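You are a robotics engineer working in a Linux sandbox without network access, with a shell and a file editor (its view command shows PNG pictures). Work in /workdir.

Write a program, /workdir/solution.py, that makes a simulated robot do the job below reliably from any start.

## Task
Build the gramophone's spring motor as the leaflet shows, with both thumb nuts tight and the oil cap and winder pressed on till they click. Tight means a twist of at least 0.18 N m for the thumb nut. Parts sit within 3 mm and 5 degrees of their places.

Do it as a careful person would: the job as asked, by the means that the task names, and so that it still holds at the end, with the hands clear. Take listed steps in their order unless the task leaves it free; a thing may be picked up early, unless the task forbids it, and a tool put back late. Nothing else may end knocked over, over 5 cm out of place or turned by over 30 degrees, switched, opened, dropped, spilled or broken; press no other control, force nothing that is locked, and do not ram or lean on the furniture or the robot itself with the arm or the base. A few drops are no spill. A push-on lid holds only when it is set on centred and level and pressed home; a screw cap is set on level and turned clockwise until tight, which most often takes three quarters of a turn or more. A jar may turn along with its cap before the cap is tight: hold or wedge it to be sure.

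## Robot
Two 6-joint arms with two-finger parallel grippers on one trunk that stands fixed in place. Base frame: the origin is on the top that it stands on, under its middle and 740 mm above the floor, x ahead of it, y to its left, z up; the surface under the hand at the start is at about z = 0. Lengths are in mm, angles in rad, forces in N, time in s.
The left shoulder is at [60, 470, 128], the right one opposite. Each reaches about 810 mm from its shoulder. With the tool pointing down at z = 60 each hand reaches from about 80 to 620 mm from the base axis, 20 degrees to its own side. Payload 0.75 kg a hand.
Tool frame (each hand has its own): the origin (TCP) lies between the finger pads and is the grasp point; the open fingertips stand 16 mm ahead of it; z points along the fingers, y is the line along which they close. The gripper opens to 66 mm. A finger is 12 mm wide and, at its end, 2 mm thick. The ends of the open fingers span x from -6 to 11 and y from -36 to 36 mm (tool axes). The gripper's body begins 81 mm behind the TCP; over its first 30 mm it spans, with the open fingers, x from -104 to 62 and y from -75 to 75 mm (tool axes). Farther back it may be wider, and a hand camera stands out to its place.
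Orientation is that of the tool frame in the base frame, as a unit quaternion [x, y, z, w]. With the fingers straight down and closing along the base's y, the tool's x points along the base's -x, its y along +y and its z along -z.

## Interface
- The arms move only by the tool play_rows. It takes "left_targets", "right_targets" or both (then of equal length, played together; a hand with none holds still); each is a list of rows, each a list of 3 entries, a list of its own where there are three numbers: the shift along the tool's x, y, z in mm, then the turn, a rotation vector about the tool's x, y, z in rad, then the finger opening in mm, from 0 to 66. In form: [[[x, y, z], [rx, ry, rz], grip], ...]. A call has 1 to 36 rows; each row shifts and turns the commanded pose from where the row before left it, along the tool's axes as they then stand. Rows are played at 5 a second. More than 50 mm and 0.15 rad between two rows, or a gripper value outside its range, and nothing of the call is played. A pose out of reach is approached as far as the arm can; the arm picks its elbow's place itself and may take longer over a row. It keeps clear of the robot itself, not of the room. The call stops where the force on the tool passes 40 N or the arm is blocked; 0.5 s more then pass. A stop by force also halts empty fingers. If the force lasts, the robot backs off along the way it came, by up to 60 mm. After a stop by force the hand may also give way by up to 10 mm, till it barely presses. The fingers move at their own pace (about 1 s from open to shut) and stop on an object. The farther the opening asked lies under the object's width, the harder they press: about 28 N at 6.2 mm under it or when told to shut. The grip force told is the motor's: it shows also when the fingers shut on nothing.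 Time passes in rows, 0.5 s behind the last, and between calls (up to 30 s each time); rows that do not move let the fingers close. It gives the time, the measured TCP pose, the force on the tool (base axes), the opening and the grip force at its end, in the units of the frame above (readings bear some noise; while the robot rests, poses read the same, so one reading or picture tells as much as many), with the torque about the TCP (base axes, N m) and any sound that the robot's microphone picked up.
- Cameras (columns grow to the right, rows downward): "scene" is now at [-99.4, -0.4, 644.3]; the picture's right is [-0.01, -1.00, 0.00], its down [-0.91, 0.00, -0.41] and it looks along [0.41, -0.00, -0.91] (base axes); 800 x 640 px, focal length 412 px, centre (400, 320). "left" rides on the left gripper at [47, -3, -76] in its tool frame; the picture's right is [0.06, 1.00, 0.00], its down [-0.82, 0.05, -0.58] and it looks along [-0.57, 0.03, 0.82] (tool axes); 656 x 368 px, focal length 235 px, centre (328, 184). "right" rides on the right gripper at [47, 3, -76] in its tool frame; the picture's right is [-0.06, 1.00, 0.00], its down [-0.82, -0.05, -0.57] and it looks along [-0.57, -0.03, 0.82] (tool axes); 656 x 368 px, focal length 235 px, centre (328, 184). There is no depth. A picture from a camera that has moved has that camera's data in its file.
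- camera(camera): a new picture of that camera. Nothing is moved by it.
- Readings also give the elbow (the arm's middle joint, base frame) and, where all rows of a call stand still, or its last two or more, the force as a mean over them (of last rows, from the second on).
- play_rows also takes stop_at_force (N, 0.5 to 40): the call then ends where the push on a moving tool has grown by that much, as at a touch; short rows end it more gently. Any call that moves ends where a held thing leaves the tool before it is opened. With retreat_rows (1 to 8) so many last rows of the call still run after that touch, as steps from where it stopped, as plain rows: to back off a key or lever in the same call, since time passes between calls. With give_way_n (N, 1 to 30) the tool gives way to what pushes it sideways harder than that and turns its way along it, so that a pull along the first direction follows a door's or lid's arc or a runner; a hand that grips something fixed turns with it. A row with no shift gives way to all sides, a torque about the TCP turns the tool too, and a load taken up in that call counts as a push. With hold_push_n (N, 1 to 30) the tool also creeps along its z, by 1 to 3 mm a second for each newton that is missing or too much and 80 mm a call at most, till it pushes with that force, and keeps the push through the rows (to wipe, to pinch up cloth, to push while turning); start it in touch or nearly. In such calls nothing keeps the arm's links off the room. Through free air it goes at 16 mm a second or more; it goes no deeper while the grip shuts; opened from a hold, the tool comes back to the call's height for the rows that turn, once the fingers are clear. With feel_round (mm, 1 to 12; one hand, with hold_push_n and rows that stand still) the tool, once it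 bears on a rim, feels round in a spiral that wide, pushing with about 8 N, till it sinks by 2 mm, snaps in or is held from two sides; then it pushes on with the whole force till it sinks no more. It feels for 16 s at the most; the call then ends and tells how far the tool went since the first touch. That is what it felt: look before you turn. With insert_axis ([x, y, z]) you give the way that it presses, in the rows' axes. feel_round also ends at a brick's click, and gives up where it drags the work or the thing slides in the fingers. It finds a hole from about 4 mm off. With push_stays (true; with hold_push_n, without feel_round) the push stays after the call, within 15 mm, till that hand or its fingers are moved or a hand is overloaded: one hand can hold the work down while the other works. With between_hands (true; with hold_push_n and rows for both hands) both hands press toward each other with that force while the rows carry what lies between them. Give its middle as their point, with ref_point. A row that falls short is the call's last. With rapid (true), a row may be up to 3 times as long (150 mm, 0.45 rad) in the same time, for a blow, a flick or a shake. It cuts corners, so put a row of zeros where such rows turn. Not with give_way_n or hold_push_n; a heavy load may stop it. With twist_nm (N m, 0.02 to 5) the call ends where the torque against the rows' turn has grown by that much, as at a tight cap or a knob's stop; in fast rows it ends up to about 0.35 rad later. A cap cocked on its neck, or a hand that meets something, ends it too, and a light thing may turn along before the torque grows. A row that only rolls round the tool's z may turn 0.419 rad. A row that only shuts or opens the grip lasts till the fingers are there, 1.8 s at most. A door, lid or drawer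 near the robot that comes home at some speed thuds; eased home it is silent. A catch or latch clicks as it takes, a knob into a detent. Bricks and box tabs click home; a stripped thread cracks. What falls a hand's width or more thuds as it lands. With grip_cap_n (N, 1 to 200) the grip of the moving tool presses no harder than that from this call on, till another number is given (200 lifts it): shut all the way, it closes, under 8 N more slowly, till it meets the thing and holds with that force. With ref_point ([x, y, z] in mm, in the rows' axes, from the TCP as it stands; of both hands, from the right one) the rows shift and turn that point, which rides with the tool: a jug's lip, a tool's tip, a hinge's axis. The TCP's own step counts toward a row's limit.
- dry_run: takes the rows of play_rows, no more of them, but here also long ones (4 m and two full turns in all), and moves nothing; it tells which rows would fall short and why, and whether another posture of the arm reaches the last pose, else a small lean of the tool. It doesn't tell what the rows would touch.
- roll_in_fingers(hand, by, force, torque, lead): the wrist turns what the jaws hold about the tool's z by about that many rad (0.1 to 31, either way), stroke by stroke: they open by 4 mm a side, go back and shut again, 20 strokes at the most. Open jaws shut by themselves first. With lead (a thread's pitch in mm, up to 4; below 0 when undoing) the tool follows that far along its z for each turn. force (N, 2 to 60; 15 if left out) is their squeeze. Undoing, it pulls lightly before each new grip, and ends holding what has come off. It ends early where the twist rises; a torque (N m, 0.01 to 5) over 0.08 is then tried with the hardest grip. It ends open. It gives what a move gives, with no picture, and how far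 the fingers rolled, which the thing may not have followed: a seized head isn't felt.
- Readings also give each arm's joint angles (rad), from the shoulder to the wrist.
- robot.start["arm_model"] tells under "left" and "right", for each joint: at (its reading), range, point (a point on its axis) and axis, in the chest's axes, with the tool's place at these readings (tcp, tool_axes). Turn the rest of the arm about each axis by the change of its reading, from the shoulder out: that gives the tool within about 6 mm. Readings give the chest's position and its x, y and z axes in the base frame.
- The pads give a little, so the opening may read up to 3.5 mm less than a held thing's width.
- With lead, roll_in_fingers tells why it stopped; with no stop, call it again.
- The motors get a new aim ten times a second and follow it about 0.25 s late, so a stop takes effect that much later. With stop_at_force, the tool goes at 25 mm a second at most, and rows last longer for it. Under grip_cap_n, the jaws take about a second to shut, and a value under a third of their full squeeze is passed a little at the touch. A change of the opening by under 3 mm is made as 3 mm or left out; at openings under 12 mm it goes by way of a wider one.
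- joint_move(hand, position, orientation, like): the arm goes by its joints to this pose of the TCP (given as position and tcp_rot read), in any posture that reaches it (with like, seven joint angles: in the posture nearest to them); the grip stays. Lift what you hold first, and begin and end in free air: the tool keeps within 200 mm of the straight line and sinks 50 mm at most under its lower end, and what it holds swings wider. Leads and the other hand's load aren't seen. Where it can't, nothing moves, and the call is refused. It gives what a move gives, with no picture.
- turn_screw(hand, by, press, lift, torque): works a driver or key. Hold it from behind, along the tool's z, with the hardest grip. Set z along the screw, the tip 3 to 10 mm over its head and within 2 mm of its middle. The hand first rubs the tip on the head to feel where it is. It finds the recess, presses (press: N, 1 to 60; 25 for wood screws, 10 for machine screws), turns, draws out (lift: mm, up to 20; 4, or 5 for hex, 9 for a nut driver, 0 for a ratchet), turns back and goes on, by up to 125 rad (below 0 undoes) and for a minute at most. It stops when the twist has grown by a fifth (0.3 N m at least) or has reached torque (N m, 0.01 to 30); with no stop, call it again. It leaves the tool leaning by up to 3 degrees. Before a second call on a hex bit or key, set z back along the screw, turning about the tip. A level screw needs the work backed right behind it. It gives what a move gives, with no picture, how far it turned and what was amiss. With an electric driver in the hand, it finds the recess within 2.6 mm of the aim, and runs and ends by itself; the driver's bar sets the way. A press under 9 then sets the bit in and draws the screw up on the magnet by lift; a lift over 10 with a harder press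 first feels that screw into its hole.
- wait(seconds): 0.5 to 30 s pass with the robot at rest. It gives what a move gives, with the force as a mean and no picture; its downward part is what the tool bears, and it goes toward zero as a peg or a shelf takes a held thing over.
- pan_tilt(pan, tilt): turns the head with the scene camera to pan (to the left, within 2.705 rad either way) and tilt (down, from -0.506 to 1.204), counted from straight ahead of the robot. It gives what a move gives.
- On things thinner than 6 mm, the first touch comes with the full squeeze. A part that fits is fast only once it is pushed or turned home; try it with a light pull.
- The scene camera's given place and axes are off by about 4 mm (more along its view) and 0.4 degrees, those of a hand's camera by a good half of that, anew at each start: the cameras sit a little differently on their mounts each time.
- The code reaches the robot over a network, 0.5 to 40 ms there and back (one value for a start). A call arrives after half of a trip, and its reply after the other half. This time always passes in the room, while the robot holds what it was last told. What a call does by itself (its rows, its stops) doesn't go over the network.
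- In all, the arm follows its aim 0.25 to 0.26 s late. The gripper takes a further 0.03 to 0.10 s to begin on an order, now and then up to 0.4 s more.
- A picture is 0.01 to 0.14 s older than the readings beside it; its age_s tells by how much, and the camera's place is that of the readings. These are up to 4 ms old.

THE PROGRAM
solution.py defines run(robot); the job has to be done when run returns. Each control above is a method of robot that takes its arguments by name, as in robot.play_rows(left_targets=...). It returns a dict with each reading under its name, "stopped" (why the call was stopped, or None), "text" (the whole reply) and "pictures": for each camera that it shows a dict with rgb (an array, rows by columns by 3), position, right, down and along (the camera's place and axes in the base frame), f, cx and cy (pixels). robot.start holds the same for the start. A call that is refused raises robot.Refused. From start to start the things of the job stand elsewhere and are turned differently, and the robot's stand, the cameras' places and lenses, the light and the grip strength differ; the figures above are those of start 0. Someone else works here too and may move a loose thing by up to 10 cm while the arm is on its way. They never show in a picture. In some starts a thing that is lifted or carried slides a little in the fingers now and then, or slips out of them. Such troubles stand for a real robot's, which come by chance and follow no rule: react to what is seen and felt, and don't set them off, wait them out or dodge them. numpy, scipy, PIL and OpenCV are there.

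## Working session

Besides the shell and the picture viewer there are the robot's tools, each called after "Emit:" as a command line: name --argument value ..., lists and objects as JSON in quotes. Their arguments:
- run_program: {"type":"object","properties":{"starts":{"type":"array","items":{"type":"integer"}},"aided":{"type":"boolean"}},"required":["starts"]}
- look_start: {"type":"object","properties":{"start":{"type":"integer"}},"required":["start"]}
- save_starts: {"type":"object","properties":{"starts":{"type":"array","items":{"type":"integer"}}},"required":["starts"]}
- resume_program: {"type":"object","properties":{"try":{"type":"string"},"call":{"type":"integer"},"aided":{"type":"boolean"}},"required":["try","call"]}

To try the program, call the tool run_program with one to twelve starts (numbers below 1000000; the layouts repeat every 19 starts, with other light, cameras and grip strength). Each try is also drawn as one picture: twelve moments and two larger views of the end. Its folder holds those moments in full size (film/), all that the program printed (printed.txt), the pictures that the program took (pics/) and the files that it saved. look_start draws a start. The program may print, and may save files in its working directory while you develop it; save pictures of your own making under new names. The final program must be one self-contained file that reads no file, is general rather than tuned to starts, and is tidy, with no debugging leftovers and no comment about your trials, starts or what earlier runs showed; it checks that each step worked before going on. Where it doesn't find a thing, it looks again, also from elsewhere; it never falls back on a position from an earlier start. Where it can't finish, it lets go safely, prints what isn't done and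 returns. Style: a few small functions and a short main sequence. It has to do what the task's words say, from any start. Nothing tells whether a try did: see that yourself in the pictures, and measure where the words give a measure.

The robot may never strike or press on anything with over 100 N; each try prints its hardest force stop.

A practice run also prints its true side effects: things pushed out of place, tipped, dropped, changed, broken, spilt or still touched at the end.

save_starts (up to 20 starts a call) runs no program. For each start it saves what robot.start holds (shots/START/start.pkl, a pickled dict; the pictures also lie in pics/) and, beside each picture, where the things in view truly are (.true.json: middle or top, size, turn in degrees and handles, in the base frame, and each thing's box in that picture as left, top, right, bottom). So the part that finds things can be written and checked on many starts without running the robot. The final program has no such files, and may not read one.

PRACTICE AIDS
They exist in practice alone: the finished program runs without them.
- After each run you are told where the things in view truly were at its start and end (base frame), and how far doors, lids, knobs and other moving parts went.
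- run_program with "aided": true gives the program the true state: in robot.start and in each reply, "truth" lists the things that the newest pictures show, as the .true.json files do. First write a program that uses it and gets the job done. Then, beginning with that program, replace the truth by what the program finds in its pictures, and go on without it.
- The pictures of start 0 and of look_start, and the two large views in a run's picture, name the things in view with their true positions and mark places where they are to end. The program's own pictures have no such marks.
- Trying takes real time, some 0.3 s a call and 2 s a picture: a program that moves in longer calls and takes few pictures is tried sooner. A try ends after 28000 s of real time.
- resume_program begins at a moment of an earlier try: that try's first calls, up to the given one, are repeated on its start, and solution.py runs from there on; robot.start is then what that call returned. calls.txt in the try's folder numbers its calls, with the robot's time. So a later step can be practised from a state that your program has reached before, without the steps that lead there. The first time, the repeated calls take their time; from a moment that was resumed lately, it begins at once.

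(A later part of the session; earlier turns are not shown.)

```bash
cd /workdir; cat job.py
```

```text
from room import *
from calib import *

# ---------------------------------------------------------------- planning moves

Step = namedtuple("Step", "name post seat")
STEPS = [Step("fibre wheel", 3, 18), Step("spring barrel", 1, 18), Step("ratchet", 1, 43), Step("brass wheel", 2, 18),
         Step("governor", 4, 18), Step("pillar", 0, 18), Step("pillar", 5, 18), Step("motor bridge", 3, 60),
         Step("rubber cushion", 0, 69), Step("rubber cushion", 5, 69), Step("thumb nut", 0, 78), Step("thumb nut", 5, 78),
         Step("winder", 1, 69), Step("turntable hub", 3, 69), Step("oil cap", 4, 69)]

# Where a standing part is taken from above, and a lying one from its side: height on the part, and opening there.
TOP_GRIPS = {"fibre wheel": (30, 15.8), "spring barrel": (19, 53.6), "ratchet": (7, 20.3), "brass wheel": (28, 43.8),
             "governor": (35, 16.6), "pillar": (32, 16.6), "motor bridge": (5, 27.6), "rubber cushion": (6, 16),
             "thumb nut": (6.5, 25), "turntable hub": (6, 28.6), "oil cap": (10, 14.8), "winder": (27, 4.2)}
SIDE_GRIPS = {"winder": (8, 18), "governor": (7, 12.2), "brass wheel": (10, 12.2), "fibre wheel": (8, 43.8), "pillar": (9, 16.6)}
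PAD = np.array([3.5, 0, 12])
PRESS_POINTS = {"winder": 33.5, "oil cap": 17}
LEAST_SCORES = {"rubber cushion": 0.52, "thumb nut": 0.48, "winder": 0.48, "turntable hub": 0.34, "oil cap": 0.36}
NUT_TORQUE, STROKE = 0.28, 5.6
BED_VIEWS = [(0, 60, 190, 0, 0), (-30, 50, 170, -0.7, 0), (0, 75, 150, -1.57, 0), (30, 60, 150, -2.4, 0),
             (0, 20, 135, -1.57, 0), (-20, 200, 100, -1.3, 0), (0, 170, 120, -1.57, 0.5)]
SEARCH_SPOTS = np.array([(x, side * y, 0.0) for y in (70, 270) for x in (300, 110) for side in (1, -1)])
MEETING_PLACES = np.array([(230, 110, 220), (230, 170, 250), (290, 210, 260), (200, 200, 280)])
TRAVEL_HEIGHT = 160
SOFT = [18]
REACH = 555


class NoRoom(Setback):
    """A thing is hemmed in."""


def grip_of(name, T):
    return (TOP_GRIPS if upright(T) else SIDE_GRIPS)[name]


def opening_for(name, T):
    return min(66, grip_of(name, T)[1] + (26 if name == "rubber cushion" else 23))


def panel(x0, x1, half_y, z0, z1):
    xz = np.linspace([x0, z0], [x1, z1], int(abs(x1 - x0) / 12) + 2)
    return [[x, y, z] for x, z in xz for y in np.linspace(-half_y, half_y, int(half_y / 6) + 2)]


# The gripper's rail, the housing on one side of it, the camera on the other, and the wrist.
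HAND_BODY = np.vstack([panel(-42, 34, 75, -77, -77), panel(-42, 34, 75, -115, -115), panel(-80, -42, 27, -77, -77),
                       panel(-106, -80, 27, -95, -77), panel(-106, -42, 27, -140, -140), panel(34, 62, 14, -66, -66),
                       ring(40, -150), ring(50, -240)])


def hand_points(opening):
    """Points on the outside of the gripper, in the tool frame."""
    fingers = [[x, side * (opening / 2 + y), 16 - back] for back in range(0, 90, 6) for side in (1, -1)
               for x in np.linspace(-1 - 0.37 * back, min(9 + 0.2 * back, 22), 3) for y in (0, min(2.5 + 0.45 * back, 28))]
    return np.vstack([fingers, HAND_BODY])


def skin(name):
    """Points all over the outside of a part."""
    points = CLOUDS[name]
    return np.vstack([points * [s, 1, 1] for s in np.linspace(0, 1, 12 if name == "motor bridge" else 2)])


def clearance(maps, points):
    """By how many of the growing margins the points stay clear of everything."""
    at = cells(points)
    return sum(bool((points[:, 2] > heights[at]).all()) for heights in maps)


def within_reach(arm, tool):
    return norm((apply(tool, -200 * Z) - arm.shoulder)[:2]) < REACH


def grasps(name, T):
    """Tool poses that take a part at pose T, each with how far it is from the plainest grasp."""
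    point = apply(T, Z * grip_of(name, T)[0])
    if upright(T):
        yaws = heading(T[:3, 0]) + np.arange(0, 6.2, np.pi if name in ("winder", "motor bridge") else np.pi / 12)
        options = [(yaw, lean, 2 * abs(lean) + 2 * bool(lean)) for yaw in yaws for lean in (0, 0.25, -0.25, 0.5, -0.5)]
    elif not has_heading(name, T):
        options = [(yaw, -lean, 1 - lean) for yaw in np.arange(0, 6.2, np.pi / 12) for lean in (0.95, 0.87, 0.78)]
    else:
        options = [(heading(way * T[:3, 2]) + skew, way * (np.arcsin(T[2, 2]) + lean), 4 * abs(skew) + abs(lean - 0.2) - way)
                   for way in (1, -1) for skew in (0, -0.15, 0.15, -0.3, 0.3) for lean in (0, 0.15, 0.3, 0.5)]
    pad = PAD * [0.4, 1, 1] if name == "thumb nut" else PAD
    for yaw, lean, cost in options:
        yield hand_down(point, yaw) @ pose(turn=-Y * lean) @ pose(-pad), cost


class Bench:
    """The robot's two arms and what is known of the table before them."""

    def __init__(self, robot):
        self.robot = robot
        self.arms = [Arm(robot, side) for side in ("left", "right")]
        self.fixed = np.zeros(GRID.shape[:2], np.float32)
        self.levels, self.bed, self.scene_camera, self.feet = self.fixed, None, None, robot_feet(self.arms)
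        self.mounted, self.loose, self.unknown = [], [], []
        self.close_ups, self.glimpses, self.shifted = [], [], []

    def other(self, arm):
        return self.arms[arm is self.arms[0]]

    def snapped(self):
        return any("snap" in arm.sounds for arm in self.arms)

    def obstacles(self, without=None, points=np.zeros((0, 3))):
        """Maps of the height of everything on the table, grown by ever wider margins."""
        things = self.mounted + [thing for thing in self.loose + self.unknown if thing is not without]
        solids = [apply(thing.pose, piece) for thing in things for _, piece in SHAPES[thing.name]]
        heights = height_map(solids + ([] if self.bed is None else bed_solids(self.bed)))
        np.maximum.at(heights, cells(points), points[:, 2])
        heights = np.max([heights, self.fixed, self.levels + 6 * (self.levels == BOARD_TOP)], 0)
        return [cv2.dilate(heights - 5 * (heights == 0), disc(radius)) for radius in (1, 2, 3, 5)]

    def route(self, arm, goals, maps):
        """A path through free air to the first goal and straight on through the others; None if there is none."""
        last = arm.solve(goals[-1])
        tail = None if last is None else arm.straight(last, goals[-2::-1] if len(goals) > 1 else [])
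        if tail is None or not all(arm.elbow_fits(q) for q in tail):
            return None
        start, points = arm.q + arm.zero, hand_points(arm.opening)
        if arm.held:
            points = np.vstack([points, apply(arm.hold, skin(arm.held))])
        halfway = (start + tail[-1]) / 2
        hubs = [arm.solve(hand_down([230, arm.sign * y, z], 0)) for y, z in ((200, 190), (230, 250), (330, 230))]
        detours = [[halfway - [0, lift, 0, 0, 0, 0]] for lift in (0, 0.08)] + [[np.r_[q[:5], halfway[5]]] for q in hubs]
        for detour in detours:
            stations = [start, *detour, tail[-1]]
            path = [start] + [q for a, b in zip(stations, stations[1:]) for q in arm.sweep(a, b)[1:]]
            clear = all(clearance(maps[-1:], apply(arm.chain(q)[0], points) - 8 * Z)
                        and (arm.elbow_fits(q) or not arm.elbow_fits(start)) for q in path[2:-2])
            if clear and arm.allows(path + tail[-2::-1]):
                return path
        return None

    def approach(self, arm, tool):
        """The pose at travelling height from which the tool comes down to a pose."""
        high = at_height(tool, max(tool[2, 3], TRAVEL_HEIGHT))
        outward = (apply(high, -200 * Z) - arm.shoulder) * [1, 1, 0]
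        nearest = 300 - arm.elbow_room / max(0.1, -arm.sign * unit(outward)[1])
        return moved(high, unit(outward) * np.clip(norm(outward), nearest, 540) - outward)

    def go(self, arm, *goals, maps=None):
        """Travels to the first goal if the arm can also go on from there through the others."""
        high = self.approach(arm, goals[0])
        path = self.route(arm, [high, *goals], maps or self.obstacles())
        if path is None:
            return False
        arm.follow(path)
        arm.sync(arm.aim)
        arm.move(goals[0])
        return True

    def rise(self, arm, back=0):
        clear = moved(arm.pose, -arm.pose[:3, 2] * back) if not arm.held else moved(arm.pose, Z * back)
        arm.move(clear, step=15)
        arm.move(self.approach(arm, clear))

    def park(self, arm):
        goal = hand_down([270, arm.sign * 440, 190], 0)
        if norm(gap(arm.pose, goal)[:3]) > 25 and not self.go(arm, goal):
            raise Setback("no way to the arm's resting place")

    def overview(self):
        """The scene camera's picture with both arms out of the way."""
        for arm in self.arms:
            self.park(arm)
        reply = self.robot.camera(camera="scene")
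        self.truth = reply.get("truth")  #dev
        picture = reply["pictures"]["scene"]
        view = View(picture, camera_pose(picture) if self.scene_camera is None else self.scene_camera)
        view.maps = evidence(view)
        self.fixed = fixtures(self.feet, find_leaflet(view)[1])
        return view

    def missing(self):
        """The small parts that are still to be mounted."""
        return [step.name for step in STEPS[len(self.mounted):] if step.name in SMALL_PARTS]

    def solids(self):
        """The large things and the mounted parts, which aren't to be mistaken for loose ones."""
        rests = [apply(thing.pose, block("wood", 108, 25, -thing.pose[2, 3], 9)[1])
                 for thing in self.loose if thing.name == "motor bridge"]
        return self.feet + bed_solids(self.bed) + rests + [apply(thing.pose, CLOUDS[thing.name]) for thing in self.mounted]

    def fit_bed(self, view, spread, start=None):
        """The bed's pose by its edges, and the share of them found."""
        free = view.free.copy()
        for thing in self.mounted:
            view.hide(silhouette(view, apply(thing.pose, CLOUDS[thing.name]))[:, 0])
        bed, _, found = fit(view, self.bed if start is None else start, bed_outline, spread)
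        view.free = free
        return bed, found

    def follow_bed(self, view):
        """Keeps up with the bed if it has been shifted."""
        level = [10, 10, 0.01, 1e-4, 1e-4, 0.1]
        bed, found = self.fit_bed(view, level)
        if found < 0.6:
            bed, found = self.fit_bed(view, level, find_bed(view)[1])
        if found > 0.6 and norm(twist_of(inv(bed) @ self.bed) * [1, 1, 0, 0, 0, 100]) > 3:
            note('BED MOVED', gap(self.bed, bed), found)  #dev
            self.mounted = [thing._replace(pose=bed @ inv(self.bed) @ thing.pose) for thing in self.mounted]
            self.bed = bed

    def spot_parts(self, view):
        return sightings(view, self.fixed, self.levels, self.solids(), sorted(set(self.missing())))

    def survey(self):
        """Takes stock of the loose parts. What a hand's camera has seen of a spot counts before the scene camera's view."""
        view = self.overview()
        self.follow_bed(view)
        self.levels = ledges(view, self.fixed, self.bed)
        mounted = [thing.name for thing in self.mounted]
        self.loose = [] if "motor bridge" in mounted else find_bridge(view, self.fixed, self.levels) or self.glimpses
        found = self.spot_parts(view)
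        parts, self.unknown = share_out(self.close_ups + found, self.missing())
        self.loose += parts
        if self.truth:  #dev
            off = self.feet[0].mean(0) * [1, 1, 0]  #dev
            err = lambda t: min([norm((middle(i.name, i.pose) - t['centre'] - off)[:2]) for i in self.loose + self.mounted if i.name == t['name']] + [999])  #dev
            note('survey', len(found), [(t['name'], t['centre'], t['tilt'], int(err(t))) for t in self.truth if t['name'] in TOP_GRIPS and err(t) > 15], [(t.name, t.pose[:2, 3].round()) for t in self.unknown])  #dev

    def parallax(self, a, b):
        """How far apart two things appear to the scene camera, in mm."""
        a, b = middle(a.name, a.pose), middle(b.name, b.pose)
        return norm(np.cross(b - a, unit(a - self.scene_camera[:3, 3])))

    def seen_close(self, thing):
        return any(distance(ranked[0], thing) < 16 for ranked in self.close_ups)

    def forget(self, thing):
        self.loose, self.glimpses = [other for other in self.loose if other is not thing], []
        self.close_ups = [ranked for ranked in self.close_ups if distance(ranked[0], thing) > 16]

    def rule_out(self, thing):
        """Notes that there is no part where one seemed to be."""
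        self.forget(thing)
        self.close_ups.insert(0, [Thing(name, thing.pose, 0) for name in SMALL_PARTS])

    def seat(self, step, yaw, z):
        """The pose of a step's part on its post, with its underside at height z."""
        return self.bed @ pose([0, 0 if step.name == "motor bridge" else POSTS[step.post, 1], z], Z * yaw)

    def arms_for(self, step):
        return [arm for arm in self.arms if within_reach(arm, hand_down(self.seat(step, 0, 0)[:3, 3], 0))]


# ---------------------------------------------------------------- taking and setting down

def room_for(thing, tool, maps):
    points = hand_points(opening_for(thing.name, thing.pose))
    return clearance(maps, np.vstack([apply(tool, points - Z * back) for back in (0, 35, 70)]))


def ranked_grasps(thing, arms, takers, maps, failed=()):
    """The grasps that clear everything, the best first: roomy, plain, in sight, and by an arm that suits the step."""
    ranked = []
    for tool, cost in grasps(thing.name, thing.pose):
        room = room_for(thing, tool, maps)
        for arm in arms if room else ():
            q = arm.solve(tool @ pose(-Z * 70)) if within_reach(arm, tool) else None
            if q is not None and arm.elbow_fits(q):
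                sight_line = np.linspace(middle(thing.name, thing.pose), apply(tool, arm.mount[:3, 3]), 25)[3:]
                hidden = 3 - min(clearance(maps, sight_line), 3)
                wrong_arm = (arm in takers) != upright(thing.pose)
                tried = sum(norm(gap(tool, other)[3:]) < 0.6 for other in failed)
                faults = [4, 1.5, 0.5, 0][room - 1] + hidden + 2 * wrong_arm + 2 * tried + 0.3 * abs(q[5]) + abs(q[3])
                ranked.append((cost + faults, arm, tool))
    return [(arm, tool) for _, arm, tool in sorted(ranked, key=lambda option: option[0])]


def reach_for(bench, thing, arms, takers, failed=(), others=np.zeros((0, 3))):
    """Brings the best placed hand to a little way off its grasp. Gives the arm and the grasp."""
    maps, everything = bench.obstacles(thing, others), bench.obstacles(None, others)
    for arm, tool in ranked_grasps(thing, arms, takers, maps, failed)[:60]:
        arm.grip = opening_for(thing.name, thing.pose)
        if bench.go(arm, tool @ pose(-Z * 70), tool, maps=everything):
            note('reach', thing.name, arm.side, thing.pose[:3, 3], 'yaw', np.degrees(yaw_of(tool)), 'lean', np.degrees(np.arccos(-tool[2, 2])), 'room', room_for(thing, tool, maps))  #dev
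            return arm, tool
    raise NoRoom(f"neither hand can get at the {thing.name}")
< truncated lines 285-468 >
...  for T in resting_places(bench, arm, takers, avoid):
        thing, tool = Thing(arm.held, T, 1), T @ inv(arm.hold)
        if bench.go(arm, moved(tool, Z * 25), tool):
            note('set aside', arm.held, T[:3, 3])  #dev
            check_hold(arm)
            arm.settle(moved(tool, Z * 12), lateral=4, vertical=4)
            arm.move(moved(tool, -Z * 5), step=4)
            note('   down', (arm.pose @ arm.hold)[:3, 3], arm.force)  #dev
            arm.sync()
            bench.forget(thing)
            bench.loose.append(thing)
            return let_go(bench, arm)
    raise Setback(f"there is no room to set the {arm.held} down")


def empty_hands(bench):
    """Brings both hands up, with nothing left in them."""
    for arm in sorted(bench.arms, key=holds):
        arm.sync()
        if holds(arm):
            bench.rise(arm, 30)
            set_aside(bench, arm, bench.arms)
        else:
            arm.held = None
            arm.set_grip(max(arm.grip, arm.opening + 12))
            bench.rise(arm, 30 * (arm.pose[2, 3] < TRAVEL_HEIGHT - 10 or holds(bench.other(arm))))
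        bench.park(arm)


# ---------------------------------------------------------------- mounting

def true_hold(arm):  #dev
    m = middle(arm.held, arm.pose @ arm.hold)  #dev
    ts = [t for t in PICS[-1]['truth'] or [] if t['name'] == arm.held]  #dev
    return min([(np.round(t['centre'] - m).tolist(), t['tilt']) for t in ts], key=lambda e: norm(e[0]), default=None)  #dev
def where(tag, arm, post):  #dev
    note(tag, gap(post, arm.pose @ arm.hold) * [1, 1, 1, 57, 57, 57], 'F', arm.force, arm.opening)  #dev
def over(arm, post, z):
    """The tool's pose that has the held part on the axis of a post, with its underside at height z."""
    return moved(post, Z * z) @ inv(arm.hold)


def height_of(arm):
    return (arm.pose @ arm.hold)[2, 3]


def go_over(bench, arm, step):
    """Brings the hand over a step's post, fingers across the row. Gives the pose of the post's foot."""
    yaws = [np.pi / 2] if step.name == "motor bridge" else [np.pi / 2, -np.pi / 2]
    for post in sorted((bench.seat(step, yaw, 0) for yaw in yaws), key=lambda post: -arm.sign * over(arm, post, 0)[1, 0]):
        if bench.go(arm, over(arm, post, POSTS[step.post, 2] + 14), over(arm, post, step.seat)):
            return post
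    raise Setback("there is no way to the post")


def sight_post(bench, view, step, post):
    """The pose of a post's foot as a hand's camera has it."""
    bed, found = bench.fit_bed(view, [4, 4, 3, 0.01, 0.01, 0.02])
    shift = apply(bed, POSTS[step.post]) - apply(bench.bed, POSTS[step.post])
    note('bed', found, shift, np.degrees(gap(bench.bed, bed)[5]))  #dev
    if found < 0.5:
        raise Setback("the motor bed isn't where it was seen")
    return moved(post, shift * [1, 1, 0], Z * gap(bench.bed, bed)[5])


def line_up(bench, arm, step):
    """Carries the held part over its post and sights both. Gives the pose of the post's foot."""
    post = go_over(bench, arm, step)
    check_hold(arm)
    view = arm.look()
    score, T = relocate(view, step.name, arm.pose @ arm.hold, 8)
    note('in hand', score, twist_of(inv(arm.pose) @ T @ inv(arm.hold)) * [1, 1, 1, 57, 57, 57], true_hold(arm))  #dev
    if step.name == "motor bridge" and score > 0.3:
        arm.hold = inv(arm.pose) @ T
    elif score > 0.4:  # a slide along the fingers looks the same as one across them, so meet it halfway
        arm.hold = moved(arm.hold, X * gap(arm.hold, inv(arm.pose) @ T)[0] / 2)
    view.hide(silhouette(view, apply(T, CLOUDS[step.name]))[:, 0])
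    return sight_post(bench, view, step, post)


def revisit(bench, arm, step):
    """Brings an empty hand back over a step's post. Gives the pose of the post's foot."""
    arm.hold = inv(hand_down(Z * TOP_GRIPS[step.name][0], 0) @ pose(-PAD))
    arm.grip = opening_for(step.name, np.eye(4))
    post = go_over(bench, arm, step)
    return sight_post(bench, arm.look(), step, post)


def feel_way(arm):
    arm.push(4, 0.4, feel_round=5)
    arm.sync()
    check_hold(arm)


def check_on_axis(arm, post):
    """Checks that the held part hasn't been pushed aside by its post."""
    score, T = relocate(arm.look(), arm.held, arm.pose @ arm.hold, 8)
    note('on axis', arm.held, score, gap(post, arm.pose @ arm.hold)[:3], (inv(arm.pose) @ T - arm.hold)[:2, 3], true_hold(arm))  #dev


def thread(arm, post, top):
    """Gets the post's tip into the held part's hole."""
    for _ in range(2):
        arm.move(over(arm, post, top + 4), step=5)
        arm.settle(over(arm, post, top + 4), arm.hold[:3, 3])
        where('near', arm, post)  #dev
        arm.sink(height_of(arm) - top + 9)
        where('sunk', arm, post)  #dev
        if height_of(arm) > top - 5:
            feel_way(arm)
            where('felt', arm, post)  #dev
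        if height_of(arm) < top - 3:
            return
    raise Setback(f"the {arm.held} doesn't go onto its post")


def lower(arm, post, seat):
    """Lowers the held part along its post in stages, feeling for the way where it is held up."""
    for _ in range(6):
        goal = max(height_of(arm) - 25, seat - 3)
        arm.move(over(arm, post, goal), step=8)
        where('lowered', arm, post)  #dev
        if height_of(arm) > goal + 7:
            arm.sync()
            feel_way(arm)
        elif goal < seat:
            break
    arm.sync()


def press(bench, arm, forces):
    """Presses down harder and harder until something snaps."""
    for force in forces:
        if not bench.snapped():
            arm.push(force, 2.4)
    arm.sync()


def put_on(bench, arm, step):
    """Puts the held part on its post and lets go of it. Gives the pose of the post's foot."""
    post = line_up(bench, arm, step)
    thread(arm, post, POSTS[step.post, 2])
    check_on_axis(arm, post)
    try:
        if step.name != "thumb nut":
            lower(arm, post, step.seat)
            check_on_axis(arm, post)
        if step.name in PRESS_POINTS:
            press(bench, arm, (14, 22, 30))
    finally:
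        let_go(bench, arm)
    return post


def on_post(arm, step, post):
    """Whether the hand's camera shows a step's part on its post."""
    seat = moved(post, Z * step.seat)
    view = arm.look()
    score, T = refine(view, step.name, match(view, step.name, seat, 5)[1])
    note('mounted', step.name, score, gap(seat, T)[:2], [(t['centre'], t['tilt']) for t in PICS[-1]['truth'] or [] if t['name'] == step.name and norm(t['centre'] - seat[:3, 3]) < 60])  #dev
    return score > LEAST_SCORES.get(step.name, 0.22)


def regrip(arm, post, height, force):
    """Winds the open hand back and takes the nut anew, with the wrist's axis on the post and the fingertips at a height."""
    width = TOP_GRIPS["thumb nut"][1]
    arm.set_grip(width + 10)
    arm.roll(arm.sign * arm.aim[5] - STROKE / 2)
    tool = hand_down(apply(post, Z * (height + 16)), yaw_of(arm.pose))
    if arm.pose[2, 3] > tool[2, 3] + 10:
        arm.move(moved(tool, Z * 22))
        arm.settle(moved(tool, Z * 22), PAD * Z, lateral=1.5, vertical=4)
        arm.move(tool, step=8)
    arm.settle(tool, PAD * Z, lateral=0.8, vertical=2)
    arm.set_grip(0, force)
    if abs(arm.opening - width) > 2.5:
        raise Setback("the fingers didn't get the thumb nut")


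def tighten(arm, post, seat):
    """Runs a nut down its thread with a light grip, then draws it tight in small steps with a firm one."""
    for stroke in range(14):
        regrip(arm, post, seat + max(3, 5 - stroke), 12)
        if arm.roll(STROKE, twist_nm=0.08):
            regrip(arm, post, seat + 3, 200)
            for _ in range(14):
                arm.roll(0.06)
                tw = arm.twist(); note('   twist', stroke, tw, arm.opening, gap(post, arm.pose)[:3])  #dev
                if tw > NUT_TORQUE:
                    return
    raise Setback("it doesn't get tight")


def press_with_tips(bench, arm, step, post):
    """Presses a part home with the tips of the shut fingers."""
    tip = hand_down(apply(post, Z * (step.seat + PRESS_POINTS[step.name])), yaw_of(arm.pose)) @ pose([-4, 0, -16])
    arm.set_grip(0)
    arm.move(moved(tip, Z * 14), step=10)
    arm.settle(moved(tip, Z * 8), PAD)
    press(bench, arm, (5, 20, 32))
    if not bench.snapped():
        raise Setback("it doesn't click")


def make_fast(bench, arm, step, post):
    """Tightens a nut, or presses on what hasn't clicked yet."""
    if step.name == "thumb nut":
        tighten(arm, post, step.seat)
        let_go(bench, arm)
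    elif step.name in PRESS_POINTS and not bench.snapped():
        press_with_tips(bench, arm, step, post)
        bench.rise(arm, 30)


# ---------------------------------------------------------------- the job

def calibrate(bench):
    """Calibrates both arms and their cameras by looking at the bed from many sides."""
    calibration = Calibration(bench.arms, bench.bed)
    for arm in bench.arms:
        nearer = 0.6 * max(0, -arm.sign * bench.bed[1, 3])
        for x, y, z, yaw, pitch in BED_VIEWS:
            place = bench.bed[:3, 3] + [x, arm.sign * (y + nearer), z]
            if bench.go(arm, hand_down(place, arm.sign * yaw) @ pose(turn=-Y * pitch)):
                calibration.add(arm)
                bench.rise(arm)
        bench.park(arm)
    calibration.polish()
    calibration.polish()
    note('calib', [calibration.count(a) for a in bench.arms], np.std(calibration.misses(calibration.x)), twist_of(calibration.bed) * [1, 1, 1, 57, 57, 57])  #dev
    if min(calibration.count(arm) for arm in bench.arms) < 4:
        raise Setback("the hands' cameras can't make out the motor bed")
    return calibration.bed


def prepare(bench):
    """Finds the bed, and calibrates both arms and all three cameras by it."""
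    for arm in bench.arms:
        arm.sync()
        bench.park(arm)
        arm.find_fingers()
    view = bench.overview()
    for arm in bench.arms:
        arm.elbow_room = table_edge(view, arm.sign) - abs(arm.shoulder[1]) - 55
    bench.bed = find_bed(view)[1]
    seen, _ = bench.fit_bed(view, [5, 5, 2, 0.002, 0.002, 0.01])
    bench.bed = calibrate(bench)
    bench.scene_camera = bench.bed @ inv(seen) @ view.camera
    bench.feet = [foot + gap(seen, bench.bed)[:3] * [1, 1, 0] for foot in bench.feet]
    note('scene', gap(seen, bench.bed) * [1, 1, 1, 57, 57, 57])  #dev


def peer_at(bench, spot):
    """Has the nearer hand's camera take stock of the parts around a spot on the table."""
    for arm in sorted(bench.arms, key=lambda arm: norm(spot - arm.shoulder)):
        for yaw in heading(spot - arm.shoulder) + np.array([0, 0.8, -0.8, 1.6, -1.6]):
            tool = hand_down(spot + Z * 170, yaw) @ pose(turn=Y * 0.25)
            if bench.go(arm, moved(tool, pose(turn=Z * yaw)[:3, 0] * -40)):
                view = arm.look()
                view.maps = evidence(view)
                found = [ranked for ranked in bench.spot_parts(view) if ranked[0].score > 0.42]
                note('peer', spot, [(r[0].name, r[0].pose[:3, 3].round(), round(r[0].score, 2)) for r in found], [t['centre'] for t in PICS[-1]['truth'] or [] if t['name'] == STEPS[len(bench.mounted)].name])  #dev
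                bench.close_ups = found + bench.close_ups
                bench.glimpses = [t for t in find_bridge(view, bench.fixed, bench.levels) if t.score > 0.45]
                bench.park(arm)
                return [thing.name for thing in [ranked[0] for ranked in found] + bench.glimpses]
    return []


def find(bench, step):
    """The loose part for a step; None if it is hidden. What the scene camera doesn't show, the hands' cameras search for."""
    def candidates():
        bench.survey()
        return [thing for thing in bench.loose if thing.name == step.name and thing.score > 0.33]

    things = candidates()
    if not things:
        doubtful = [thing.pose[:3, 3] * [1, 1, 0] for thing in bench.unknown + bench.loose if 0.25 < thing.score < 0.5]
        any(step.name in peer_at(bench, spot) for spot in doubtful[:3] + list(SEARCH_SPOTS))
        things = candidates()
    return max(things, key=lambda t: t.pose[1, 3] * np.sign(POSTS[step.post, 1]) + 2000 * min(t.score, 0.5), default=None)


def move_away(bench, things):
    """Sets the first of the things that a hand can get at down elsewhere."""
    for thing in things:
        try:
            arm = pick_up(bench, thing, bench.arms, [])
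        except NoRoom:
            continue
        bench.shifted.append(thing.name)
        return set_aside(bench, arm, bench.arms, avoid=thing.pose[:3, 3])
    bench.close_ups, bench.shifted = [], []
    raise Setback("it can't be seen or got at")


def fetch(bench, step, failed):
    """Gets a step's part into a hand that can mount it and gives that arm; None if this took it only a stage further."""
    thing, takers = find(bench, step), bench.arms_for(step)
    others = [other for other in bench.loose if other is not thing and other.name in SMALL_PARTS and other.score > 0.33]
    if thing is None:
        others = [other for other in others if other.name not in bench.shifted]
        return move_away(bench, sorted(others, key=lambda other: -np.prod(np.ptp(CLOUDS[other.name], axis=0))))
    try:
        arm = pick_up(bench, thing, takers, failed)
    except NoRoom:
        note('NO ROOM', thing.name, thing.pose[:3, 3], thing.score)  #dev
        if thing.score < 0.5 and thing.name in SMALL_PARTS and not bench.seen_close(thing):
            bench.rule_out(thing)
            peer_at(bench, thing.pose[:3, 3] * [1, 1, 0])
            return None
        return move_away(bench, sorted((o for o in others if distance(o, thing) < 130), key=lambda o: distance(o, thing)))
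    if not upright(arm.rest):
        arm = hand_over(bench, arm, takers)
    if arm in takers and arm.hold[2, 2] < -0.99:
        return arm
    return set_aside(bench, arm, takers)


def carry_out(bench, step):
    """Fetches a step's part, mounts it and makes it fast. After a setback it takes stock and goes on from there."""
    failed, mounter, trouble = [], None, None
    for arm in bench.arms:
        arm.sounds = ""
    for _ in range(14):
        try:
            if trouble:
                empty_hands(bench)
            if mounter:
                bench.survey()
                post = revisit(bench, mounter, step)
            else:
                mounter = fetch(bench, step, failed)
                if not mounter:
                    continue
                post = put_on(bench, mounter, step)
            if not on_post(mounter, step, post):
                mounter = None
                raise Setback("it isn't on its post")
            make_fast(bench, mounter, step, post)
            bench.mounted.append(Thing(step.name, moved(post, Z * step.seat), 1))
            return
        except Setback as setback:
            note('SETBACK', setback); print('SETBACK', step.name, str(setback)[:70])  #dev
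            trouble = setback
    raise Setback(f"{step.name} on post {step.post + 1}: {trouble or 'it never got into the right hand'}")
```

```bash
cd /workdir; sed -n 352,446p core.py
```

```text
        poses = [self.chain(self.aim)[0]]
        for aim in aims:
            poses += between(poses[-1], self.chain(aim)[0], step, turn_step)
        steps = [inv(a) @ b for a, b in zip(poses, poses[1:])]
        return [[s[:3, 3].tolist(), turn_of(s).tolist(), self.grip] for s in steps]

    def call(self, rows, **options):
        """Plays rows. Gives why they were stopped, if they were."""
        try:
            reply = self.robot.play_rows(**{self.side + "_targets": rows}, **options)
        except self.robot.Refused as refusal:
            raise Setback(refusal) from refusal
        self.read(reply)
        return reply["stopped"]

    def play(self, aims, **options):
        """Plays joint aims, as the motors count them."""
        rows = self.rows(aims, 48, 0.145)
        for i in range(0, len(rows), 36):
            stopped = self.call(rows[i:i + 36], **options)
            if stopped:
                self.sync()
                raise Setback(stopped)
        self.aim = aims[-1]

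    def push(self, force, seconds, **options):
        """Lets the tool creep along its fingers until it presses with a force."""
        self.call([[[0, 0, 0], [0, 0, 0], self.grip]] * int(5 * seconds), hold_push_n=force, **options)
        note('   push', force, self.pose[:3, 3], self.force, str(self.reply['stopped'])[30:90])  #dev

    def roll(self, angle, **options):
        """Rolls the hand alone, clockwise as seen along its fingers. Gives why it was stopped, if it was."""
        count = int(abs(angle) / 0.41) + 1
        stopped = self.call([[[0, 0, 0], [0, 0, angle / count], self.grip]] * count, **options)
        self.aim = self.aim - np.eye(6)[5] * self.sign * angle
        if stopped:
            self.sync(np.r_[self.aim[:5], self.q[5]])
        return stopped

    def twist(self, readings=4):
        """The mean torque with which the held thing resists a clockwise turn about the upright."""
        return np.mean([self.robot.wait(seconds=0.5)[self.side + "_wrist_torque"][2] for _ in range(readings)])

    def allows(self, path):
        """Whether the arm can follow a path of true joint angles without meeting the robot itself."""
        picks = np.unique(np.linspace(0, len(path) - 1, 30).round().astype(int))
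        rows = self.rows([path[i] - self.zero for i in picks], 999, 9)
        return "short" not in self.robot.dry_run(**{self.side + "_targets": rows})["text"]

    def straight(self, q, goals, step=30):
        """The joints' path from q along straight lines through the goals; None if it leaves the reach."""
        path = [q]
        for goal in goals:
            for waypoint in between(self.chain(path[-1])[0], goal, step):
                path.append(self.solve(waypoint, path[-1]))
                if path[-1] is None:
                    return None
        return path

    def sweep(self, a, b):
        """The path on which all joints turn evenly from a to b."""
        speed = np.max([abs(self.chain(q)[1] @ (b - a)) / [30, 30, 30, 0.1, 0.1, 0.1] for q in (a, b)])
        return list(np.linspace(a, b, int(speed) + 2))

    def follow(self, path):
        self.play([self.aim_for(b, b - a) for a, b in zip(path, path[1:])])

    def move(self, goal, step=30):
        path = self.straight(self.q + self.zero, [goal], step)
        if path is None:
            raise Setback("a pose is out of the arm's reach")
        self.follow(path)

    def settle(self, goal, point=(0, 0, 0), lateral=0.6, vertical=1.5, tries=12):
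        """Brings a point of the tool to where the goal has it; small sideways misses are left to the light joints."""
        goal, extra = goal @ pose(point), np.zeros(6)
        for n in range(tries):
            T, J = self.chain(self.q + self.zero)
            J[:3] += np.cross(J[3:].T, T[:3, :3] @ point).T
            miss = gap(T @ pose(point), goal)
            coarse = abs(miss[2]) > vertical or norm(miss[3:]) > 0.02
            if not coarse and norm(miss[:2]) < lateral:
                break
            joints = [0, 1, 2, 3, 4, 5] if coarse else [0, 3, 4]
            weights = np.array([1, 1, coarse, 60, 60, 60])
            wanted = np.zeros(6)
            wanted[joints] = np.linalg.lstsq(J[:, joints] * weights[:, None], miss * weights, rcond=None)[0]
            wanted *= abs(wanted) * (norm(J[:3], axis=0) + 50) > (0.7 if coarse else 0.3)
            extra, before = np.where(extra * wanted > 0, extra, 0), self.q
            self.play([self.aim_for(self.q + self.zero + wanted, wanted * 99) + extra])
            extra += (abs(self.q - before) < 0.4 * abs(wanted)) * np.sign(wanted) * 0.0015
        if n == tries - 1: note('settle gave up', miss[:3])  #dev

    def sink(self, depth):
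        """Lowers the tool by the shoulder alone, so that the other joints stay as they have settled."""
```

```bash
cd /workdir; sed -n 283,470p job.py
```

```text
            return arm, tool
    raise NoRoom(f"neither hand can get at the {thing.name}")


def inspect(bench, arm, thing):
    """Makes sure by the hand's camera what a thing is and how it lies, and where its neighbours are."""
    view = arm.look()
    bench.forget(thing)
    for i, other in enumerate(bench.loose):
        if distance(other, thing) < 80:
            score, T = match(view, other.name, other.pose, 8)
            bench.loose[i] = other._replace(pose=T) if score > 0.45 else other
    if thing.name in SMALL_PARTS:
        pixel, names = view.pixels(middle(thing.name, thing.pose)), sorted(set(bench.missing()))
        ranked = identify(view, pixel, 16, bench.levels, names, doubt=0.04)
        if ranked[0].score > 0.36:
            bench.close_ups.insert(0, ranked)
        else:
            bench.rule_out(thing)
    else:
        ways = [relocate(view, thing.name, turned(thing.name, thing.pose, a), 12) for a in (0, np.pi)]
        ranked = [Thing(thing.name, T, score) for score, T in sorted(ways, key=lambda way: -way[0])]
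    seen = max((other for other in ranked if other.name == thing.name),
               key=lambda other: other.score - min(0.015 * bench.parallax(thing, other), 0.12))
    note('inspect', thing.name, gap(thing.pose, seen.pose) * [1, 1, 1, 57, 57, 57], [f"{t.name[:7]}{'' if upright(t.pose) else '~'}{t.pose[2, 3]:.0f}:{t.score:.2f}" for t in ranked[:4]])  #dev
    if seen.score < max(0.36, 0.85 * ranked[0].score):
        raise Setback(f"the {thing.name} isn't where it was seen")
    bench.loose.append(seen)
    return seen


def sight(arm, thing, reach):
    """The thing's pose as the hand's camera sees it now."""
    view = arm.look()
    score, T = relocate(view, thing.name, thing.pose, reach)
    note('sight', score, gap(thing.pose, T)[[0, 1, 2, 5]] * [1, 1, 1, 57])  #dev
    if score < (0.13 if norm(gap(thing.pose, T)[:2]) < 3 else 0.27):
        raise Setback(f"the {thing.name} isn't where it was seen")
    return thing._replace(pose=T)


def following(tool, old, new):
    """The tool's pose moved along with the thing that it is to take."""
    if has_heading(old.name, old.pose):
        return new.pose @ inv(old.pose) @ tool
    return moved(tool, gap(old.pose, new.pose)[:3])


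def feel_table(arm):
    """How much higher than reckoned the table lies under the fingertips."""
    arm.push(3, 1.6)
    height = apply(arm.pose, np.vstack(finger_points(arm.opening)))[:, 2].min()
    note('table at', height)  #dev
    arm.sync()
    return height


def close_on(arm, thing, tool):
    """From a little way off: homes in on the thing, shuts the fingers and checks the width that they hold."""
    arm.move(tool @ pose(-Z * 32), step=15)
    seen = sight(arm, thing, 8)
    tool, thing = following(tool, thing, seen), seen
    arm.settle(tool @ pose(-Z * 32), PAD, lateral=2, vertical=5)
    low = apply(tool, PAD)[2] < 9
    arm.move(moved(tool, Z * 4 * low), step=10)
    if low:
        lift = feel_table(arm)
        if abs(lift) > 6:
            raise Setback(f"the fingers met something beside the {thing.name}")
        tool = moved(tool, Z * lift)
    for _ in range(4):
        arm.settle(tool, PAD, lateral=1.0, vertical=1.2)
        seen = sight(arm, thing, 6)
        tool, thing = following(tool, thing, seen), seen
        if norm(gap(arm.pose, tool)[:2]) < 2:
            break
    height, width = grip_of(thing.name, thing.pose)
    hold = inv(arm.pose) @ thing.pose
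    soft = thing.name == "rubber cushion"
    arm.set_grip(0, SOFT[0] if soft else 200)
    note('closed', arm.opening, arm.reply[arm.side + '_finger_force'], width, hold[:3, 3])  #dev
    if abs(arm.opening - width) > (4 if soft else 2):
        arm.set_grip(opening_for(thing.name, thing.pose))
        raise Setback(f"the fingers didn't get the {thing.name}")
    arm.held, arm.hold, arm.width = thing.name, squared(hold, height, thing), arm.opening
    arm.rest = resting(thing.name, np.zeros(3), 0 if upright(thing.pose) else np.degrees(np.arccos(thing.pose[2, 2])), 0)


def squared(hold, height, thing):
    """A part's pose in the hand once the fingers have centred it and set its axis square to them."""
    axis, point = unit(hold[:3, 2] * [1, 0, 1]), apply(hold, Z * height) * [1, 0, 1]
    across = np.cross(Y, axis) if upright(thing.pose) else Y
    across = across * np.sign(across @ hold[:3, 0] or 1)
    T = pose(point - axis * height)
    T[:3, :3] = np.c_[across, np.cross(axis, across), axis]
    return T


def pick_up(bench, thing, takers, failed):
    """Takes a thing from the table, planning anew if it doesn't lie as it seemed to. Gives the arm that holds it."""
    for _ in range(4):
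        arm, planned = reach_for(bench, thing, bench.arms, takers, failed)
        before, thing = thing, inspect(bench, arm, thing)
        tool = following(planned, before, thing)
        alike = thing.pose[:3, 2] @ before.pose[:3, 2] > 0.96 and norm(gap(tool, planned)[3:]) < 0.3
        if alike and room_for(thing, tool, bench.obstacles(thing)):
            bench.forget(thing)
            failed.append(tool)
            close_on(arm, thing, tool)
            failed.pop()
            bench.rise(arm, 40)
            check_hold(arm)
            return arm
        bench.rise(arm)
    raise Setback(f"the {thing.name} doesn't look the same from two sides")


def holds(arm):
    return bool(arm.held and abs(arm.opening - arm.width) < 2.5)


def check_hold(arm):
    if not holds(arm):
        raise Setback(f"the {arm.held} slipped out of the fingers")


def let_go(bench, arm):
    arm.held = None
    arm.set_grip(arm.opening + 16)
    bench.rise(arm, 30)


def present(bench, giver):
    """Holds a part that was taken lying upright before the other hand."""
    for place in MEETING_PLACES * [1, -giver.sign, 1]:
        for skew in giver.sign * np.array([0.35, -0.35, 0, 0.7, -0.7]):
            tool = pose(place, Z * (heading(place - giver.shoulder) + skew - heading(giver.hold[2, :2]))) @ inv(giver.hold)
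            if bench.go(giver, tool, tool @ pose(-Z * 60)):
                giver.settle(tool, lateral=5, vertical=5)
                giver.sync()
                return check_hold(giver)
    raise Setback("the hands can't meet")


def hand_over(bench, giver, takers):
    """Has the other hand take a part that was taken lying from above. Gives that hand's arm."""
    taker = bench.other(giver)
    bench.park(taker)
    present(bench, giver)
    fingers = np.vstack([hand_points(giver.opening) + shift for shift in (0, 2 * X, 3 * Z)])
    thing = Thing(giver.held, giver.pose @ giver.hold, 1)
    _, tool = reach_for(bench, thing, [taker], takers, others=apply(giver.pose, fingers))
    giver.sync()
    check_hold(giver)
    note('giver', (giver.pose @ giver.hold)[:3, 3] - thing.pose[:3, 3])  #dev
    seen = sight(taker, thing._replace(pose=giver.pose @ giver.hold), 15)
    close_on(taker, seen, following(tool, thing, seen))
    giver.read(taker.reply); note('giver', (giver.pose @ giver.hold)[:3, 3] - thing.pose[:3, 3], true_hold(taker))  #dev
    giver.held = None
    giver.set_grip(giver.opening + 20)
    giver.move(giver.pose @ pose(-Z * 60), step=15)
    bench.park(giver)
    check_hold(taker)
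    return taker


def resting_places(bench, arm, takers, avoid):
    """Poses in which the held part can be set down on the table for one of the takers, the best first."""
    maps, hand = bench.obstacles(), hand_points(min(66, arm.opening + 16))
    free = cv2.distanceTransform(np.uint8(maps[0] < 0), cv2.DIST_L2, 5) * CELL
    spots = [spot for spot in GRID[::5, ::5].reshape(-1, 3) if 100 < spot[0] < 350 and abs(spot[1]) < 300
             and norm(spot - avoid) > 80 and any(within_reach(taker, hand_down(spot, 0)) for taker in takers)]
    spots.sort(key=lambda spot: (norm(spot - bench.bed[:3, 3]) + abs(spot[1])) / 15 - min(free[cells(spot)], 45))
    for spot in spots:
        for turn in (0, 0.5, -0.5, 1, -1, 1.3, -1.3, 1.57, -1.57, 1.9, -1.9, 2.3, -2.3):
            T = pose(spot, Z * (heading(spot - arm.shoulder) + turn - yaw_of(arm.rest @ inv(arm.hold)))) @ arm.rest
            tool = T @ inv(arm.hold)
            if within_reach(arm, tool) and clearance(maps, apply(T, skin(arm.held))) > 3 and clearance(maps, apply(tool, hand)) > 2:
                later = ranked_grasps(Thing(arm.held, T, 1), takers, takers, maps)
                if later and (later[0][1][2, 2] < -0.99 or not upright(T)):
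                    yield T


def set_aside(bench, arm, takers, avoid=np.zeros(3)):
    """Sets the held part down on the table, where one of the takers can get it."""
    for T in resting_places(bench, arm, takers, avoid):
        thing, tool = Thing(arm.held, T, 1), T @ inv(arm.hold)
        if bench.go(arm, moved(tool, Z * 25), tool):
```

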